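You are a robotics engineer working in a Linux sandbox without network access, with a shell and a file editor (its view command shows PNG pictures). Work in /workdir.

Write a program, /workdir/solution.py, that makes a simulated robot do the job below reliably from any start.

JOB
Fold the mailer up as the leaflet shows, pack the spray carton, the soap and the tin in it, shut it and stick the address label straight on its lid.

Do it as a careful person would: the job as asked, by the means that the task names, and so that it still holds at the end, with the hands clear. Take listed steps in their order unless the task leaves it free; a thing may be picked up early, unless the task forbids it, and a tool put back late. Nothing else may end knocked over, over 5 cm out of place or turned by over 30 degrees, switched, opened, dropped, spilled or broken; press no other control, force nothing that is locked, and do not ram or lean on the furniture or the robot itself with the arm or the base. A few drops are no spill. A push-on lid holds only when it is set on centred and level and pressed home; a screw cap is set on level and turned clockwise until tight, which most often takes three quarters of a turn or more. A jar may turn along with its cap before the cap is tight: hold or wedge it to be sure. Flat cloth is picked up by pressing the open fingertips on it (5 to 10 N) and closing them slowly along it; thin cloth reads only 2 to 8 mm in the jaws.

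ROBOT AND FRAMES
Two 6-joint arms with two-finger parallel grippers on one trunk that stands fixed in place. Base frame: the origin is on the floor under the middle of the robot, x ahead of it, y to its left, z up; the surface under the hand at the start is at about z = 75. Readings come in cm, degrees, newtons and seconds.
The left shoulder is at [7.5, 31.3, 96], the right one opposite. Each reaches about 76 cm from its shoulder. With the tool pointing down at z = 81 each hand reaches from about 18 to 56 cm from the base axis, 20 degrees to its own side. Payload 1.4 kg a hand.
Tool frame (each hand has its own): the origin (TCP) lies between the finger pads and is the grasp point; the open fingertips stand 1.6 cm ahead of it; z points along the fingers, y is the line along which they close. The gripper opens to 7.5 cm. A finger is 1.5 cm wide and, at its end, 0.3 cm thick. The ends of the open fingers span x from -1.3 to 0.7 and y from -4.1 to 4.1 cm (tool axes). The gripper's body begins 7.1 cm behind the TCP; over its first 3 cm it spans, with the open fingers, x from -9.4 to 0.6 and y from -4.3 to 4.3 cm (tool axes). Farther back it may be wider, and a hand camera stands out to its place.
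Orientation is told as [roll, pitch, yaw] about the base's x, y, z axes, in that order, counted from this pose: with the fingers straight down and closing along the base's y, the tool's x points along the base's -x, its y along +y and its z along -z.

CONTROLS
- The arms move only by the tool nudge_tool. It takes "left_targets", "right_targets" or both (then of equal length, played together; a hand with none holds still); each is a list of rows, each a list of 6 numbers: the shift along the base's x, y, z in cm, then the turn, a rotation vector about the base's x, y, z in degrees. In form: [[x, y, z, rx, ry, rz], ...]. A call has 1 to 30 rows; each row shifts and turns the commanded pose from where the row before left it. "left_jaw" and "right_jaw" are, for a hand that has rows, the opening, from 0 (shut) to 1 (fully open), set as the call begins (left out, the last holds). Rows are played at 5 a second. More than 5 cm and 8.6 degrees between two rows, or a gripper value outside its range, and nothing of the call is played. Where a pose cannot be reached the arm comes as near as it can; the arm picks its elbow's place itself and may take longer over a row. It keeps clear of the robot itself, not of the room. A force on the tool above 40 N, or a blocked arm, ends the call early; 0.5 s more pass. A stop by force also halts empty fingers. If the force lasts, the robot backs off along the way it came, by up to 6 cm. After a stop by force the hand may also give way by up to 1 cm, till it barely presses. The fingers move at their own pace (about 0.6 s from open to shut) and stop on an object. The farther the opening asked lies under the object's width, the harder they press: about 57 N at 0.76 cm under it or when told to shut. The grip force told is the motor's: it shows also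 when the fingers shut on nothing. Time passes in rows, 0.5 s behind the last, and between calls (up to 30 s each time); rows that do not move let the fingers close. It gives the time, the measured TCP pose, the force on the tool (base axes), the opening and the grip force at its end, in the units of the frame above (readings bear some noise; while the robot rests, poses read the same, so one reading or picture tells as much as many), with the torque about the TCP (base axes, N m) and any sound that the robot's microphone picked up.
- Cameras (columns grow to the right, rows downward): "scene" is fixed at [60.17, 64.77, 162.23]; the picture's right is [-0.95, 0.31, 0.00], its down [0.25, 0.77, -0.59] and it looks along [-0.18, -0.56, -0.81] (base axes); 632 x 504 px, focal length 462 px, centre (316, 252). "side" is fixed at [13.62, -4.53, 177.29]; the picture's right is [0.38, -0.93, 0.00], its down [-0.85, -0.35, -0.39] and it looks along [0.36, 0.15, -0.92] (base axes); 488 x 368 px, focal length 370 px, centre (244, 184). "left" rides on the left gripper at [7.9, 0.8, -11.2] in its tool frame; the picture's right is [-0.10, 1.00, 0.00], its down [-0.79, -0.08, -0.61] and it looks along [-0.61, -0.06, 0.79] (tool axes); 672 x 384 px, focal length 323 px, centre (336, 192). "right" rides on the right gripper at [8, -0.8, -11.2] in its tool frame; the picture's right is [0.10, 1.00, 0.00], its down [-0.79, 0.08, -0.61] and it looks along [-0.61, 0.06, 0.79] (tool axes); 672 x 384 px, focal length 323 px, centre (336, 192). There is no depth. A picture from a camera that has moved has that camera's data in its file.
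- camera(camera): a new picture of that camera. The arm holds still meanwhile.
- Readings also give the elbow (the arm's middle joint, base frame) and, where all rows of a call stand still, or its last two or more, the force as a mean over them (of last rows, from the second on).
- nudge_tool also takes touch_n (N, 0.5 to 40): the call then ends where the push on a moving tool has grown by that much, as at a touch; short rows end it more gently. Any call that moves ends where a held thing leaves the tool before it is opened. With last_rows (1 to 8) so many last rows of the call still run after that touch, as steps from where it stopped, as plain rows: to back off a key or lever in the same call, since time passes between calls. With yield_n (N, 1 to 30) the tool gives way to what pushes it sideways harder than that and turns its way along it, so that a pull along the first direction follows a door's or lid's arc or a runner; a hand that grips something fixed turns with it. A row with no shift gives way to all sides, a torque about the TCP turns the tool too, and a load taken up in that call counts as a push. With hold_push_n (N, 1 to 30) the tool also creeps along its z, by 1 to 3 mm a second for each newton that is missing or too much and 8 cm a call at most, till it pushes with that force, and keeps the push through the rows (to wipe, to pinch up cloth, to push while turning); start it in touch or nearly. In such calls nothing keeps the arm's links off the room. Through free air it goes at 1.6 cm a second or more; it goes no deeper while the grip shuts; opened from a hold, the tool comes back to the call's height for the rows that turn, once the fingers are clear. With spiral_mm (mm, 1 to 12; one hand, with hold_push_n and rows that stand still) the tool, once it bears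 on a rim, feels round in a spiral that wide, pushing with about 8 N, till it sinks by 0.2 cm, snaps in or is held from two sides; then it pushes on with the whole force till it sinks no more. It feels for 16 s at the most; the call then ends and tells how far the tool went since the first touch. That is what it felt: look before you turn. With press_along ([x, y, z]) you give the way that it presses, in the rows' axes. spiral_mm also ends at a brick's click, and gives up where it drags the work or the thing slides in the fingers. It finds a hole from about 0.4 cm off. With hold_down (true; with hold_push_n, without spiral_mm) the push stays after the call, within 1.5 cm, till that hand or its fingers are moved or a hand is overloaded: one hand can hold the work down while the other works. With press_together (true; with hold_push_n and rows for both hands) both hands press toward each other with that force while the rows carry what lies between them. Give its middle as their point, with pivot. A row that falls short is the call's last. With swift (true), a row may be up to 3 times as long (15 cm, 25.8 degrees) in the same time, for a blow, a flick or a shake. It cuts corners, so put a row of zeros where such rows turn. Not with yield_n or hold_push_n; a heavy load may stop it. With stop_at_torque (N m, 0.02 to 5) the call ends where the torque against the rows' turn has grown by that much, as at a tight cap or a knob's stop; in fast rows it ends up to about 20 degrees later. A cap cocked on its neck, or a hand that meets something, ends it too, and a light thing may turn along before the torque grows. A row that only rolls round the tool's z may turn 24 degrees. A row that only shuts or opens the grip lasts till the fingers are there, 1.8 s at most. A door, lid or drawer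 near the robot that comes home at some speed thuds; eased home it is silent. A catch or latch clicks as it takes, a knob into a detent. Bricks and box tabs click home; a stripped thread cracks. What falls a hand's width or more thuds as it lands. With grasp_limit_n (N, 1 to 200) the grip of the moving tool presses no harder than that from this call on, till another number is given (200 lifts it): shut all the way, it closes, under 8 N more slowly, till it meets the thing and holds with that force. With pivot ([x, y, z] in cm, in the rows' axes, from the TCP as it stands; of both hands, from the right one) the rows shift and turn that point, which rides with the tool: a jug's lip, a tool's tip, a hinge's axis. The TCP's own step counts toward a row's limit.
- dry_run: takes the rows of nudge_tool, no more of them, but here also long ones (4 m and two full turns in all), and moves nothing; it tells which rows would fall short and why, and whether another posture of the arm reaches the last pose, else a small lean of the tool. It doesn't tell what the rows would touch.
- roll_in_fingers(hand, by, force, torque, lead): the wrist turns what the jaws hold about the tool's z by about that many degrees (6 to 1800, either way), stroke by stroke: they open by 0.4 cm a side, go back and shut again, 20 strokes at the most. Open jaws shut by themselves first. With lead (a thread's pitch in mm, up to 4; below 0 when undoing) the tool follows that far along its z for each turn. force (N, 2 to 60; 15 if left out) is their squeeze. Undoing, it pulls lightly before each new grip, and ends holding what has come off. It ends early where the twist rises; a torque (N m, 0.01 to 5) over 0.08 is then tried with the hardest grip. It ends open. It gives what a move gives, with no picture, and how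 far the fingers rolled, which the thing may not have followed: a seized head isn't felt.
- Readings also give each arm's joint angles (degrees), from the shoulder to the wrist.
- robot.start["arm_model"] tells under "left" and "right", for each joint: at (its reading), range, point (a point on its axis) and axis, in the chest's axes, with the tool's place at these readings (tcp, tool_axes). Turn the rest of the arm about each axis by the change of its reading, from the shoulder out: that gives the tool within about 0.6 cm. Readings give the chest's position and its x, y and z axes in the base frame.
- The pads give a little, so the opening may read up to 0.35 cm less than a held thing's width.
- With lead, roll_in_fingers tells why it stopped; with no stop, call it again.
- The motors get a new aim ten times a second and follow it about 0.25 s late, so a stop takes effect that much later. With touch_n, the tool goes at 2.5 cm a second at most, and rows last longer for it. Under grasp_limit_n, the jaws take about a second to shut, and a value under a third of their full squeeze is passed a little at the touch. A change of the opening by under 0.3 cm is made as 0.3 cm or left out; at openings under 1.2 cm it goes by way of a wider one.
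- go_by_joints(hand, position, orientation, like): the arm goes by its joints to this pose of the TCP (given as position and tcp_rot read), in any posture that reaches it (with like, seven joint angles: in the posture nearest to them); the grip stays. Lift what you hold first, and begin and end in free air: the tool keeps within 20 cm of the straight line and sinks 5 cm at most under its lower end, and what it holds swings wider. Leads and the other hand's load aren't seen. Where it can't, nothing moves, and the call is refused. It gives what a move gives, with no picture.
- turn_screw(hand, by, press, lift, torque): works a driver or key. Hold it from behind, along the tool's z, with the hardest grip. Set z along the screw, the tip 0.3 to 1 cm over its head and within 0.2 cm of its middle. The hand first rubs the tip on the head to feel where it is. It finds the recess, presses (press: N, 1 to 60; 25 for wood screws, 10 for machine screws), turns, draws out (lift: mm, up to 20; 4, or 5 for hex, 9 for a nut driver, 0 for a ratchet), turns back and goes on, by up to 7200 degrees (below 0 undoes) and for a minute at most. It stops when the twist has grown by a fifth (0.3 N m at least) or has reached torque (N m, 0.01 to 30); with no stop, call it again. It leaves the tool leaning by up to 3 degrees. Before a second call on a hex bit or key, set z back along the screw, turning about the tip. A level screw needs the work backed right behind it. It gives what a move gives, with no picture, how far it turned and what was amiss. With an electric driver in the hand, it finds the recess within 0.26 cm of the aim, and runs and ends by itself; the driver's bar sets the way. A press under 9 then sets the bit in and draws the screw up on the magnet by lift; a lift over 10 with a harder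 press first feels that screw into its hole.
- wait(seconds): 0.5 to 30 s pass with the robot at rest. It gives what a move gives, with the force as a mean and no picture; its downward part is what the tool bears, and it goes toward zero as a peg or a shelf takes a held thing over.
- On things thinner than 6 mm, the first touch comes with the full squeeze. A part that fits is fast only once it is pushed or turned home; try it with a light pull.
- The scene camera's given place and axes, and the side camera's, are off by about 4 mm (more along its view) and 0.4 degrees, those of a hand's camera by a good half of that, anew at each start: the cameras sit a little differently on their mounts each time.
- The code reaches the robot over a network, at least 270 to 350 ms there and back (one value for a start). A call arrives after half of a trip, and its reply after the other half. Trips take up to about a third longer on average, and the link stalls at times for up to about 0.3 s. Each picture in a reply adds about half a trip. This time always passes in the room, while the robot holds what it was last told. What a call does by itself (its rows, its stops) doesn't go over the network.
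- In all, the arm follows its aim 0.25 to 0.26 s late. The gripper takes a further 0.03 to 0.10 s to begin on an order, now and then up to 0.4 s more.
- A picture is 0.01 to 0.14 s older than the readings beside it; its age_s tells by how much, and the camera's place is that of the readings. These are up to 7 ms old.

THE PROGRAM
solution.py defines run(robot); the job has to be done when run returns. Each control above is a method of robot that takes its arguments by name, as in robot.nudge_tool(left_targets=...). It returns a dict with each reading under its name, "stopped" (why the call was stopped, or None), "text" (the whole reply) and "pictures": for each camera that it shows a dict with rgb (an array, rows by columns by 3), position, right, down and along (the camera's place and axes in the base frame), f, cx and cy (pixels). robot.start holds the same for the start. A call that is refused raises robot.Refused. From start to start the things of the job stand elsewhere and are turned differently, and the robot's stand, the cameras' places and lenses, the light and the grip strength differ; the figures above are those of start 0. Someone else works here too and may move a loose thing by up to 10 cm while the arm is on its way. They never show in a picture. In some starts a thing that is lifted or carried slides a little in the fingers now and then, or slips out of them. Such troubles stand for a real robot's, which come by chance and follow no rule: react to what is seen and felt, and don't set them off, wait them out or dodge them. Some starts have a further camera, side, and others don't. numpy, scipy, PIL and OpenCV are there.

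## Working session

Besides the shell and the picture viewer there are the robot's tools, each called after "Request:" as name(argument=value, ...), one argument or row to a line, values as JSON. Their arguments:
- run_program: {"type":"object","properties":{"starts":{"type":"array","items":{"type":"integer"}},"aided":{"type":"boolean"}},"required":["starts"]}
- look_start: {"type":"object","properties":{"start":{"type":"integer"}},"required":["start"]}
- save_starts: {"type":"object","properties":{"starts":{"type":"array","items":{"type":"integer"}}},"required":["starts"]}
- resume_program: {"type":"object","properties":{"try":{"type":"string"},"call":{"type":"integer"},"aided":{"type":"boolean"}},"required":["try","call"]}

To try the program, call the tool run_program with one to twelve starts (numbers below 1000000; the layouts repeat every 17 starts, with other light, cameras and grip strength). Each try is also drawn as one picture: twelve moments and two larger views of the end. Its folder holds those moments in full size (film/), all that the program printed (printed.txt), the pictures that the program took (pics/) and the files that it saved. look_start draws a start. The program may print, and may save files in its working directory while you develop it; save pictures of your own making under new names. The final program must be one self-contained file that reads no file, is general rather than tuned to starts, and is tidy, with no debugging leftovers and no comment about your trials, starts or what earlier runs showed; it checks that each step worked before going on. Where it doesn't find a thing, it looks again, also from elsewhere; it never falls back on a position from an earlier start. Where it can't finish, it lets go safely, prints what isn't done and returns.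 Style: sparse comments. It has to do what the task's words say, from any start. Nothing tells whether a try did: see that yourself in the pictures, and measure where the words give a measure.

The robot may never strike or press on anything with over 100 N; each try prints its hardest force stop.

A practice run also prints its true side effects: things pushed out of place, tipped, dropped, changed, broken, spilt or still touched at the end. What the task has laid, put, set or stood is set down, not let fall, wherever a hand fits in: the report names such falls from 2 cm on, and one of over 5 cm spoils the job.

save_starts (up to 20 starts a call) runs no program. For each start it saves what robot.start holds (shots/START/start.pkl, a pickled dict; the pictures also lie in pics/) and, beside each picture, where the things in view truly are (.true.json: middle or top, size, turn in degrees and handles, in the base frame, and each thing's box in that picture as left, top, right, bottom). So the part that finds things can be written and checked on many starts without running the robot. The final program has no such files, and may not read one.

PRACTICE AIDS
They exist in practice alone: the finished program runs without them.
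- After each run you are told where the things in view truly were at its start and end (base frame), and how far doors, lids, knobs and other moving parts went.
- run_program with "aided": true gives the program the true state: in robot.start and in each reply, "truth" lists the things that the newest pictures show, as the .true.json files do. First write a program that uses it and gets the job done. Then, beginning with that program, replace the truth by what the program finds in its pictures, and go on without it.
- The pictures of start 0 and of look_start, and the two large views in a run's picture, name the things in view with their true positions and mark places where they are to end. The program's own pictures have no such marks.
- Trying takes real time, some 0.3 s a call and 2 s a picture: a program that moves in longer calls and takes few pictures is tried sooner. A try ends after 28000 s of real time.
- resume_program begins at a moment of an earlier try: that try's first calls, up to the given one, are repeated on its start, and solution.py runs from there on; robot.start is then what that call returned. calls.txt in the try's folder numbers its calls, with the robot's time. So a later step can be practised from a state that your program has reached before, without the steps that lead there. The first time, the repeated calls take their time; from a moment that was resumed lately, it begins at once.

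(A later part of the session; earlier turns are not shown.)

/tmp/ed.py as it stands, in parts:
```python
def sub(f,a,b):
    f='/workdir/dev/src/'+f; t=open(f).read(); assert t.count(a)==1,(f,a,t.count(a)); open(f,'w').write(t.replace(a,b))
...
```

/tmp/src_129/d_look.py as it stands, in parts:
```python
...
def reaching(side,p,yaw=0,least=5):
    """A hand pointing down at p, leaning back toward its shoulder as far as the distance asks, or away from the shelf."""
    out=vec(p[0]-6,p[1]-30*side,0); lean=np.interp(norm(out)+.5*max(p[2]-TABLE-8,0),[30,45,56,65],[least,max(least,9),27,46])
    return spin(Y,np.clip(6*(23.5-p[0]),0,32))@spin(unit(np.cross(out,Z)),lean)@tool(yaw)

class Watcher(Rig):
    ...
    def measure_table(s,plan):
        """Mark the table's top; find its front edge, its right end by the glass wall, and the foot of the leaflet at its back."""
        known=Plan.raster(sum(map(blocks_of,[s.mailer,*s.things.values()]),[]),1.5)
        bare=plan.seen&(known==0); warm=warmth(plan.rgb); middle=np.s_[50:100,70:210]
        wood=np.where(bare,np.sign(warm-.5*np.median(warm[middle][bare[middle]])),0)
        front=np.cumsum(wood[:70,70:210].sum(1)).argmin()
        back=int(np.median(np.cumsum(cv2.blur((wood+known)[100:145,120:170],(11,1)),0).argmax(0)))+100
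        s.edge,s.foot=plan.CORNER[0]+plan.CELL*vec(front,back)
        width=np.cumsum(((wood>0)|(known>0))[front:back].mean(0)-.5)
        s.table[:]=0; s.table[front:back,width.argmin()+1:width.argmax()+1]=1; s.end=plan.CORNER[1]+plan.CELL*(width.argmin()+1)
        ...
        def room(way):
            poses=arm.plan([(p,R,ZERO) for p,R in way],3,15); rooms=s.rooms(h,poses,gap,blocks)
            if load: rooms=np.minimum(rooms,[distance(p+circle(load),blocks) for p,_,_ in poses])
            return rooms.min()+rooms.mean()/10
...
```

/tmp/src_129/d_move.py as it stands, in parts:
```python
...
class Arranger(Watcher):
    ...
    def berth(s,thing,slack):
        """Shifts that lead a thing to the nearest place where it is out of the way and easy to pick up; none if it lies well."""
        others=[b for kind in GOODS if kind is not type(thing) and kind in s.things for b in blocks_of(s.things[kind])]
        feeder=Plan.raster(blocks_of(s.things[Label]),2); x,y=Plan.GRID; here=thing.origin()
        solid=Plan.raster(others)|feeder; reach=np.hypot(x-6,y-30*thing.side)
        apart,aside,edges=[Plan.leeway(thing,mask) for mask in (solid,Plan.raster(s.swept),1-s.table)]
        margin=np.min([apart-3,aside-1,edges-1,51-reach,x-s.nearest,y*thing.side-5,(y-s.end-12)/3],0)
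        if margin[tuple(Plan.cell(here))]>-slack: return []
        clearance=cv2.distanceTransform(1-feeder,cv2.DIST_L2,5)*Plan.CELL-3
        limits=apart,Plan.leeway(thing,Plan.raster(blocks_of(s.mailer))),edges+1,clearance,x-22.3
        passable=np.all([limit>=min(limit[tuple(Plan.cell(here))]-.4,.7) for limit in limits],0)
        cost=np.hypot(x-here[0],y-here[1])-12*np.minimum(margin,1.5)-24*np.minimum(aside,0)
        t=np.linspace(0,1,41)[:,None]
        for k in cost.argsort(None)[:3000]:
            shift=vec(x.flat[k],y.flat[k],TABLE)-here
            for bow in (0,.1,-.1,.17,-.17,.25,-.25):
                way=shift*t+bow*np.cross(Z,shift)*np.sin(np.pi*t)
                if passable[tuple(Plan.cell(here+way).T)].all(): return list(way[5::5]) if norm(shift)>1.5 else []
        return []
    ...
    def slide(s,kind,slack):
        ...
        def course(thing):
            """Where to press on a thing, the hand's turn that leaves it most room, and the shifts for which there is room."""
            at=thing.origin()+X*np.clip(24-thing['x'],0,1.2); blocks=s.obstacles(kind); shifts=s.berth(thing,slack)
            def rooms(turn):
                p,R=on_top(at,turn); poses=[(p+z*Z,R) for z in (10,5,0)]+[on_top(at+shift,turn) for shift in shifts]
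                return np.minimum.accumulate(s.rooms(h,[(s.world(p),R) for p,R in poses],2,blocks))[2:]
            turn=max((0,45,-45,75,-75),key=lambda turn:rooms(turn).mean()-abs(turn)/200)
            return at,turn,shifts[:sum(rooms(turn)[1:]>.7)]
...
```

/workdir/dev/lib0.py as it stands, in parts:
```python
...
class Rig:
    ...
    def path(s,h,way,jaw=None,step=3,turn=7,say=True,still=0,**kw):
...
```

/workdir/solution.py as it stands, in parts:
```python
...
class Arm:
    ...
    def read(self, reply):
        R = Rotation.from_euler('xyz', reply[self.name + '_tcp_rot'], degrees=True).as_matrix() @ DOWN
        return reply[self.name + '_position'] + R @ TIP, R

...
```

```bash
cd /workdir; cat dev/src/e_pack.py dev/src/f_shut.py dev/src/g_label.py dev/src/h_job.py; python3 dev/build.py /workdir/solution.py; cp /workdir/solution.py /tmp/sol_129.py; cp -r dev/src /tmp/src_129; python3 -m pyflakes solution.py 2>&1 | head
```

```text
# For each of the goods: where the hand lets go of it, how it is turned then, its lean along the thing, and how far behind the middle it grips.
STOWAGE={Carton:(vec(2.3,2.3,1.3),tool(-90,21,-10),10,0),Soap:(vec(-1.1,-5.35,1.25),tool(0,26,-13),26,.8),Tin:(vec(-1.8,2.6,.75),tool(0,20),20,0)}

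class Packer(Folder):
    """Lays the goods in the open box."""
    def grasp(s,thing):
        """The pose across a thing that comes closest to the lean it is stowed with and leaves the hand room."""
        h,kind=HAND[thing.side],type(thing); out=heading(thing.origin()-vec(6,30*thing.side,0)); blocks=s.obstacles(kind)
        yaws=out+vec(0,-35,35,-70,70) if kind is Tin else thing['yaw']+vec(0,180); lean,behind=STOWAGE[kind][2:]
        options=[(.04*less+.05*extra+.003*abs(wrap(yaw-out)+20*(kind is Carton)),thing.origin()+rz(yaw)@vec(-behind,0,.45),spin(rz(out)@Y,-extra)@rz(yaw)@tool(0,lean-less))
                 for yaw in yaws for less in (0,8,16) for extra in (0,6,12,18)]
        best=(-9,)
        for cost,p,R in sorted(options,key=lambda option:option[0]):
            if 1.5-cost<best[0]: break
            room=s.rooms(h,[(at,R) for at in (p,p+5*Z,overlook(p,R)+TABLE*Z)],7.5,blocks).min()
            best=max(best,(room-cost-3*(room<.1),p-TABLE*Z,R),key=lambda option:option[0])
        return best[1:]
    def holds(s,kind): return abs(s.gap(HAND[kind.side])-kind.size[1])<.7
    def pick(s,kind):
        h=HAND[kind.side]; thing=s.approach(kind,s.grasp,7.5); p,R=s.grasp(thing)
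        s.go(h,(p+2.5*Z,R),p,step=1.2); s.grip(h,0,20); s.go(h,p+3.3*Z,step=1.2); s.adopt(s.mailer); s.carrier=h
        return s.holds(kind)
    def stow(s,kind):
        h,side=HAND[kind.side],kind.side; p,R=STOWAGE[kind][:2]; over=s.world(vec(p[0]-1,p[1],11.5)); s.emptied_at=None
        ways=[[s.world(vec(-2,v*side,z)) for z in (3.8,11.5)] for v in (20,25)]
        ways+=[[s.world(vec(7,28*side,3.8))]+ways[0]]+[way+[s.world(vec(-3,16*side,12))] for way in s.roundabout(h,over)]
        s.travel(h,over,s.axes@R,kind.size[1],s.obstacles(kind),ways,kind.size[0]/2+STOWAGE[kind][3])
        if not s.holds(kind): return False
        for _ in range(3):
            s.locate(); s.go(h,(p+vec(-.3,0,7),R),p+2*Z,step=2,free=True)
            if s.lag(h)[2]<1.5: s.go(h,p-.2*Z,step=.5,still=1); break
            s.go(h,p+vec(-.3,0,7),p+vec(-1,0,10),free=True)
        else: raise Failed(f'the {kind.name} would not go down into the box')
        held=s.holds(kind); s.grip(h,kind.size[1]+.7); s.go(h,p+3*Z,p+vec(-.5,0,9),vec(-3,p[1]+3*side,13),step=2)
        return held
    def fell_in(s,kind):
        """Tell whether a thing that has slipped out of the fingers lies in the box."""
        h=HAND[kind.side]; area=Plan.around(s.origin,9)
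        if s.emptied_at is not None and max(np.abs(s.emptied_at[:2])-(9,13))>0: return False
        for packed in set(GOODS)-set(s.things): area&=~Plan.around(s.world(STOWAGE[packed][0]),packed.size[0]/3+1)
        s.hover(h,s.aim(h)[0]*[1,1,0]+13*Z,(vec(-4,12*kind.side,13),tool(0,15)),(vec(-2,2*kind.side,11),tool(0,25)),jaw=7.5)
        return Plan(s.look(h,*s.fixed),kind.size[2]+.3).spot(kind,[area],TEAL)[0][1]>.55
    def pack(s,kind):
        s.swept,s.nearest=zone(s.origin,((-9,12,17),)),33
        for slack in (2,2,.5,.5,0):
            s.slide(kind,slack); packed=s.pick(kind) and (s.stow(kind) or s.fell_in(kind))
            s.carrier=None
            if packed: del s.things[kind]
            s.park(kind.side)
            if packed: return
            s.find(kind,s.look(*s.fixed,HAND[kind.side]),s.things[kind])
        raise Failed(f'the {kind.name} could not be packed')
def on_lid(lid,tuck,along,v,off=.2):
    """A point off the outside of the lid (along below 0) or of its tuck flap, counted from the crease between them."""
    corner=vec(5.64,v,7.04)+spin(Y,-lid)@Z*10.97
    return corner+spin(Y,-lid-(tuck if along>0 else 0))@vec(off,0,along)

def pressing(lid,force=0,off=.2): return on_lid(lid,0,-3,6,off),tool(-90,0,-35),spin(Y,-lid)@X*-force

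class Closer(Packer):
    """Folds the lid's flaps and shuts it."""
    def hold_lid(s,side):
        h=HAND[side]; R=tool(-90*side,0,-52*side); p=vec(5.64,3.4*side,16.8)
        s.hover(h,(vec(3,20*side,19),R),vec(5.64,11*side,19.5),jaw=5); s.go(h,vec(5.64,6*side,18.7),p,step=1.5,free=True)
        if not s.pinch(h): return False
        s.bear_down(h,6); return True
    def leave_lid(s,side):
        h=HAND[side]; s.go(h,s.aim(h)); s.grip(h,4.7); s.go(h,vec(5.64,6*side,18.7),vec(5.64,11*side,19.5),vec(7,19*side,19))
    def fold_wing(s,side):
        """Sweep a wing round with one finger and squeeze it toward the lid, which the other hand holds."""
        h,other=HAND[side],HAND[-side]; R=tool(-90*side,0,-55*side); r=4.2
        def finger(angle,gap=4.7,share=1,radius=r):
            Q=rz(side*angle); force=Q@X*-share*torque(max(angle,0),10)/radius*vec(angle<90,1,0)
            return vec(5.64,8.7*side,13.6)+Q@vec(.2,radius*side,0)+X*gap/2,R,force
        s.hover(h,finger(-12,radius=10),finger(-20),jaw=4.7)
        s.go(h,*[finger(a) for a in (0,20,40,60,80,100,115)],step=.8,still=1,brace=other)
        for a in (138,163):
            gap=r*sind(a)-.2*cosd(a)+.15; s.go(h,finger(a,gap),jaw=gap,step=.6,still=1,brace=other)
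        s.go(h,finger(163,7.5,0)[0]-X*(7.5-gap),jaw=7.5,step=1,brace=other,still=1)
        s.go(h,s.aim(h)[0]+9*side*Y,vec(3,18*side,18)); s.mailer.pose['wing',side]=87
    def fold_wings(s):
        for side in SIDES:
            if not s.hold_lid(-side): return False
            if side<0: s.leave_lid(side)
            s.locate(); s.fold_wing(side); s.locate()
        s.leave_lid(1); s.park(); mailer=s.locate({('wing',side):(0,87,105) for side in SIDES})
        return min(mailer['wing',side] for side in SIDES)>70
    def crease_tuck(s):
        """Pinch the tuck flap and turn it down, bending the lid back, while the other hand holds the front wall."""
        h,other='right','left'; spot=vec(-5.64,5.5,5.6)
        def pinch(lid,tuck,share=1,back=0):
            R=tool(90,lid+tuck,40); force=(torque(tuck,16.6)+torque(-lid,17.4))/11*share
            return on_lid(lid,tuck,4.5,-2,0)-R[:,2]*back,R,spin(Y,-lid)@X*force
        s.hover(other,(vec(-5,17,15),tool(-90,0,-45)),spot+vec(0,2,5),jaw=4); s.go(other,spot,step=1.5,free=True)
        if not s.pinch(other): return False
        s.bear_down(other,8); mailer=s.locate(); lid,tuck=(mailer['lid'],mailer['tuck']) if mailer['tuck']>15 else (0,0)
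        s.hover(h,(vec(3,-17,22),pinch(0,15)[1]),pinch(lid,tuck+4,0,6),jaw=4.5); s.go(h,pinch(lid,tuck,0),step=1.5)
        if not s.pinch(h): return False
        s.go(h,*[pinch(0,a) for a in np.linspace(tuck,70,8)[1:]],turn=5,still=1,brace=other)
        for a in (15,30,45): s.go(h,pinch(7-a,71+a),pinch(-a,78+a),step=.7,still=1,brace=other)
        s.wait(15)
        s.go(h,*[pinch(*step) for step in ((-32,108,.6),(-18,92,.3),(-5,76,0),(5,71,-.2))],step=.8,turn=5,still=1,brace=other)
        s.grip(h,3); s.go(h,pinch(3,71,0,4),(vec(-3,-6,24),tool(90,35,25)))
        s.go(other,s.aim(other)); s.grip(other,3.5); s.go(other,spot+vec(0,1,4),vec(-5,17,13)); s.park(1)
        return s.locate({'lid':(-30,-12,12),'tuck':(0,74,96)})['tuck']>50
    def lower_lid(s):
        """Lower the lid with the tuck flap drawn in by the right hand, till the left can take over."""
        h,other,v='right','left',-4
        def finger(lid,tuck,gap,du=0,down=0):
            R=tool(90,du,35); force=spin(Y,-lid)@X*-torque(lid+12,17.4)/7*(gap<5)-down*Z
            return on_lid(lid,tuck,4.2,v)-R[:,1]*gap/2,R,force
        def above(du,gap,off):
            R=tool(90,du,35); return on_lid(66,0,-3.5,v,off)+R[:,1]*gap/2,R
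        def onward(lid): return min(max(lid,s.mailer['lid']+(lid+8)/3),66)
        p,R,_=finger(s.mailer['lid'],s.mailer['tuck'],5.6,5); s.hover(h,(p+2.5*Z,R),p+Z,jaw=5.6)
        for lid,tuck,down in ((-5,82,1),(3,92,2),(12,103,3)): s.go(h,finger(onward(lid),tuck,5.6,max(onward(lid)-25,0),down),step=.7,still=1)
        s.go(h,finger(onward(22),120,4.4,max(onward(22)-25,0),1),jaw=4.4,step=.6,still=1)
        s.go(h,*[finger(lid,120,4.4,lid-25,1) for lid in map(onward,(30,40,50,57,66))],step=.6,turn=3,still=1)
        s.locate({'lid':68,'tuck':112},[other])
        s.hover(other,pressing(66,0,5),pressing(66,0,1.5),jaw=0); s.go(other,pressing(68,3),step=.5,still=1)
        s.go(h,above(5,5,.7),jaw=5,turn=4,still=1); s.go(h,above(0,6,5),(vec(-3,-20,15),tool(70,0,35)),jaw=6)
    def shut(s):
        """Lower the lid and press it home. The fingertips' height tells whether it has got there."""
        h='left'
        if s.mailer['lid']<75: s.lower_lid()
        else: s.hover(h,pressing(80,0,5),jaw=0)
        for lid,force in ((77,4),(86,5),(90,10),(90,18)): s.go(h,pressing(lid,force),step=.5,still=1)
        for _ in range(6):
            was=s.tip(h)[2]; s.wait(15)
            if was-s.tip(h)[2]<.05: break
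        home=s.lag(h)[2]<0; s.go(h,pressing(90),pressing(90,0,6))
        s.mailer.pose['tuck']=88; s.park()
        return s.locate({'lid':(18,90,90)})['lid']>78 and home
LABEL_V,LID_TOP,PINCH=-1.9,7.2,2.7

class Sticker(Label):
    """The label off its feeder, placed by the spot where it is pinched."""
    shape=[rectangle(8,6)+PINCH*X]

class Labeller(Closer):
    """Peels the label off its feeder and sticks it on the lid."""
    def label_grasp(s,label):
        """The turn, roll and lean with which the right hand can both pinch the label and lay it on the lid."""
        R,blocks=label.axes(),s.obstacles(Label); p=label.origin()+R@vec(-PINCH,0,7.5); best=(-9,)
        for turn,roll,du in ((turn,roll,du) for du in (62,48) for turn in (0,-20,20,-35,35) for roll in (90,-90)):
            taking,laying=R@rz(turn)@tool(roll,du),s.axes@rz(turn)@tool(roll,68)
            room=min(*s.rooms('right',[(p+R@d,taking) for d in (ZERO,vec(-4,0,3),vec(1.3,0,6))],3,blocks),
                     *s.rooms('right',[(s.world(vec(u,LABEL_V,z)),laying) for u,z in ((-PINCH,12),(-6,9))],3,blocks[:4]))
            best=max(best,(room-abs(turn)/100-(62-du)/30-.2*(roll<0),turn,roll,du))
        if best[0]<-.5: raise Failed('the label is out of reach')
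        return best[1:]
    def peel(s):
        """Pinch the label's free end and lift it off the feeder; tell the hand's turn to it, and its roll."""
        h='right'; s.hover(h,s.aim(h)[0]*[1,1,0]+16*Z)
        for _ in range(4):
            label=s.things[Label]; p=label.origin()+label.axes()@vec(-5,0,15); p[0]=max(p[0],29)
            s.travel(h,p,reaching(-1,p,label['yaw'],15),7.5,s.obstacles(),s.roundabout(h,p),jaw=7.5)
            label=s.find(Label,s.look(h),label); turn,roll,du=s.label_grasp(label)
            R=label.axes()@rz(turn)@tool(roll,du); p=label.origin()+label.axes()@vec(-4-PINCH,0,10.5)
            s.travel(h,p,R,3,s.obstacles(),[[],[p+4*Z],[p+vec(3,0,7)]],jaw=3)
            was,label=label,s.find(Label,s.look(h),label)
            if norm(label.origin()-was.origin())<1.5: break
        s.frame(label['x'],label['y'],label['yaw'])
        s.hover(h,(vec(-2.5-PINCH,0,7.5),rz(turn)@tool(roll,du))); s.go(h,vec(-PINCH,0,7.5),step=1,free=True); s.grip(h,0,20)
        s.go(h,vec(.4-PINCH,0,9.5),step=.5); s.go(h,vec(1.3-PINCH,0,12),vec(1.3-PINCH,0,13.5),step=.7); s.adopt(s.mailer); s.carrier=h
        return turn,roll
    def see_label(s,views,p,pitch):
        """The label near a place of the mailer's frame, or None."""
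        x,y,z=s.world(p)-TABLE*Z; spread=dict(x=1,y=1,z=.3,yaw=8,pitch=.1*pitch+1,roll=.25*pitch+.5)
        fits=[fit(Sticker(x=x,y=y,z=z,yaw=s.mailer['yaw']+turn,pitch=pitch),views,spread) for turn in (0,-14,14)]
        label=max(fits,key=lambda label:label.support[0])
        return label if label.support[0]>25 else None
    def take_label(s):
        """Bring the label over the lid, and turn and shift the hand till the label hangs straight over its place."""
        h,other='right','left'; over=vec(-PINCH,LABEL_V,LID_TOP+4.5)
        for _ in range(3):
            turn,roll=s.peel(); p=s.world(over)
            s.travel(h,p,s.axes@rz(turn)@tool(roll,68),0,s.obstacles(Label),[[],[s.world(vec(0,-14,14))]])
            aside=rz(.7*min(turn,0)); outlooks=(vec(2.7,15,4.3),tool(50,5,-25)),(vec(3.7,4.9,2.8),tool(85,0,-40))
            s.hover(other,*[(over+aside@d,aside@R) for d,R in outlooks],jaw=7.5); s.locate()
            for _ in range(4):
                label=s.see_label(s.look(other,*s.fixed),s.tip(h),26)
                if label is None: break
                p,R=s.aim(h); miss,skew=(s.local(label.origin())-over)*[1,1,0],heading(s.axes.T@label.axes()@Y)-90
                if norm(miss)<.5 and abs(skew)<1.5: return
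                s.go(h,(p-miss,rz(-skew)@R),still=1)
            else: return
            s.carrier=None; s.park(1)
        raise Failed('the label did not come off its feeder')
    def stick_label(s):
        """Lay the label on the lid, hold its far end down, slide the fingers off it and press it on all over."""
        h,other='right','left'; held=s.aim(h)[0]*[1,1,0]+LID_TOP*Z
        def at(u,z=0,v=0): return vec(u,LABEL_V+v,LID_TOP+z)
        s.go(h,held+vec(.2,0,3),free=True); s.go(h,held+vec(.2,0,2),held+vec(.05,0,1),held+.4*Z,step=.4)
        s.hover(other,at(2,8,12),(at(2,8,15),tool(0,5,-20)),(at(2.3,6,9),tool(-90,0,-35)),at(2.3,5,3),at(2.3,1.5),jaw=0); s.go(other,at(2.3),(at(2.3),None,-8*Z),step=.5,still=2)
        s.go(h,held+.9*Z,jaw=1,still=2,grasp_limit_n=200); s.go(h,held+vec(-1.3,0,.9),step=.3); s.go(h,held+vec(-3.8,0,1.5),step=.6)
        s.carrier=None; s.go(h,vec(-5.5,-11,11),(vec(-4,-20,16),tool(0,10,25)),step=3,turn=8)
        for u in (2.3,0,-2.6):
            s.go(other,s.aim(other)[0],s.aim(other)[0]+1.5*Z,at(u,1.5),jaw=0,step=1); s.go(other,at(u),(at(u),None,-8*Z),step=.6,still=2)
        s.withdraw(other,7); s.park(); s.locate(); label=s.see_label(s.look(*s.arms,*s.fixed),at(-PINCH),0)
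        if label is None or abs(label['yaw']-s.mailer['yaw'])>5: raise Failed('the label does not lie straight on the lid')
class Job(Labeller):
    def steps(s):
        """What is to be done, in order: each part of the job with its steps and their arguments."""
        return [('finding the things',[(s.survey,)]),
                ('making room',[(s.clear_table,),(s.drag,)]),
                ('creasing the mailer',[(s.raise_flaps,1),(s.raise_flaps,-1),(s.insist,s.crease_back),(s.insist,s.fold_front)]),
                ('rolling in the side walls',[(s.insist,s.bar_walls),(s.roll_wall,-1),(s.seat_wall,-1),(s.unbar,),(s.roll_wall,1),(s.seat_wall,1),(s.leave_walls,)]),
                *[(f'packing the {kind.name}',[(s.pack,kind)]) for kind in GOODS],
                ('shutting the lid',[(s.place_box,SHUTTING),(s.insist,s.fold_wings),(s.insist,s.crease_tuck),(s.insist,s.shut)]),
                ('sticking the label on',[(s.take_label,),(s.stick_label,)])]

def run(robot):
    job=Job(robot); parts=job.steps()
    try:
        while parts:
            for step,*arguments in parts[0][1]: step(*arguments)
            parts.pop(0)
        print('The mailer is folded, packed, shut and labelled.')
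    except Exception as trouble:
        print(f'Stopped: {trouble}. Not done: {", ".join(name for name,_ in parts)}.')
        with contextlib.suppress(Exception): job.let_go()
long doc: """A hand pointing down at p, leaning back toward its shoulder as far  122
long doc: """Mark the table's top; find its front edge, its right end by the gla 130
long doc: """Shifts that lead a thing to the nearest place where it is out of th 129
long doc: """Where to press on a thing, the hand's turn that leaves it most room 126
comment: # For each of the goods: where the hand lets go of it, how it is turned then, it
2156 lines
python3.13: No module named pyflakes
```

```bash
cd /workdir; cat > /tmp/e129.py <<'E'
import sys; sys.path.insert(0,'/tmp')
from ed import sub
sub('d_look.py','A hand pointing down at p, leaning back toward its shoulder as far as the distance asks, or away from the shelf.','A hand pointing down at p, leaning toward its shoulder as far as the distance asks, or away from the shelf.')
sub('d_look.py',"Mark the table's top; find its front edge, its right end by the glass wall, and the foot of the leaflet at its back.","Mark the table's top; find its front edge, its right end by the glass wall, and the leaflet's foot.")
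sub('d_move.py','Shifts that lead a thing to the nearest place where it is out of the way and easy to pick up; none if it lies well.','Shifts that lead a thing to where it is out of the way and easy to pick up; none if it lies well.')
sub('d_move.py',"Where to press on a thing, the hand's turn that leaves it most room, and the shifts for which there is room.","Where to press on a thing, the hand's turn that leaves most room, and the shifts it can follow.")
sub('e_pack.py','# For each of the goods: where the hand lets go of it, how it is turned then, its lean along the thing, and how far behind the middle it grips.',"# For each of the goods: where the hand lets go, its turn then, its lean, and how far behind the middle it grips.")
E
python3 /tmp/e129.py; python3 dev/build.py /workdir/solution.py; cp solution.py /tmp/sol_129.py; python3 -c "import ast;ast.parse(open('solution.py').read())"; for n in 273 275 285 286 287 277 282 284; do echo $n $((n%17)); done
```

```text
2156 lines
273 1
275 3
285 13
286 14
287 15
277 5
282 10
284 12
```

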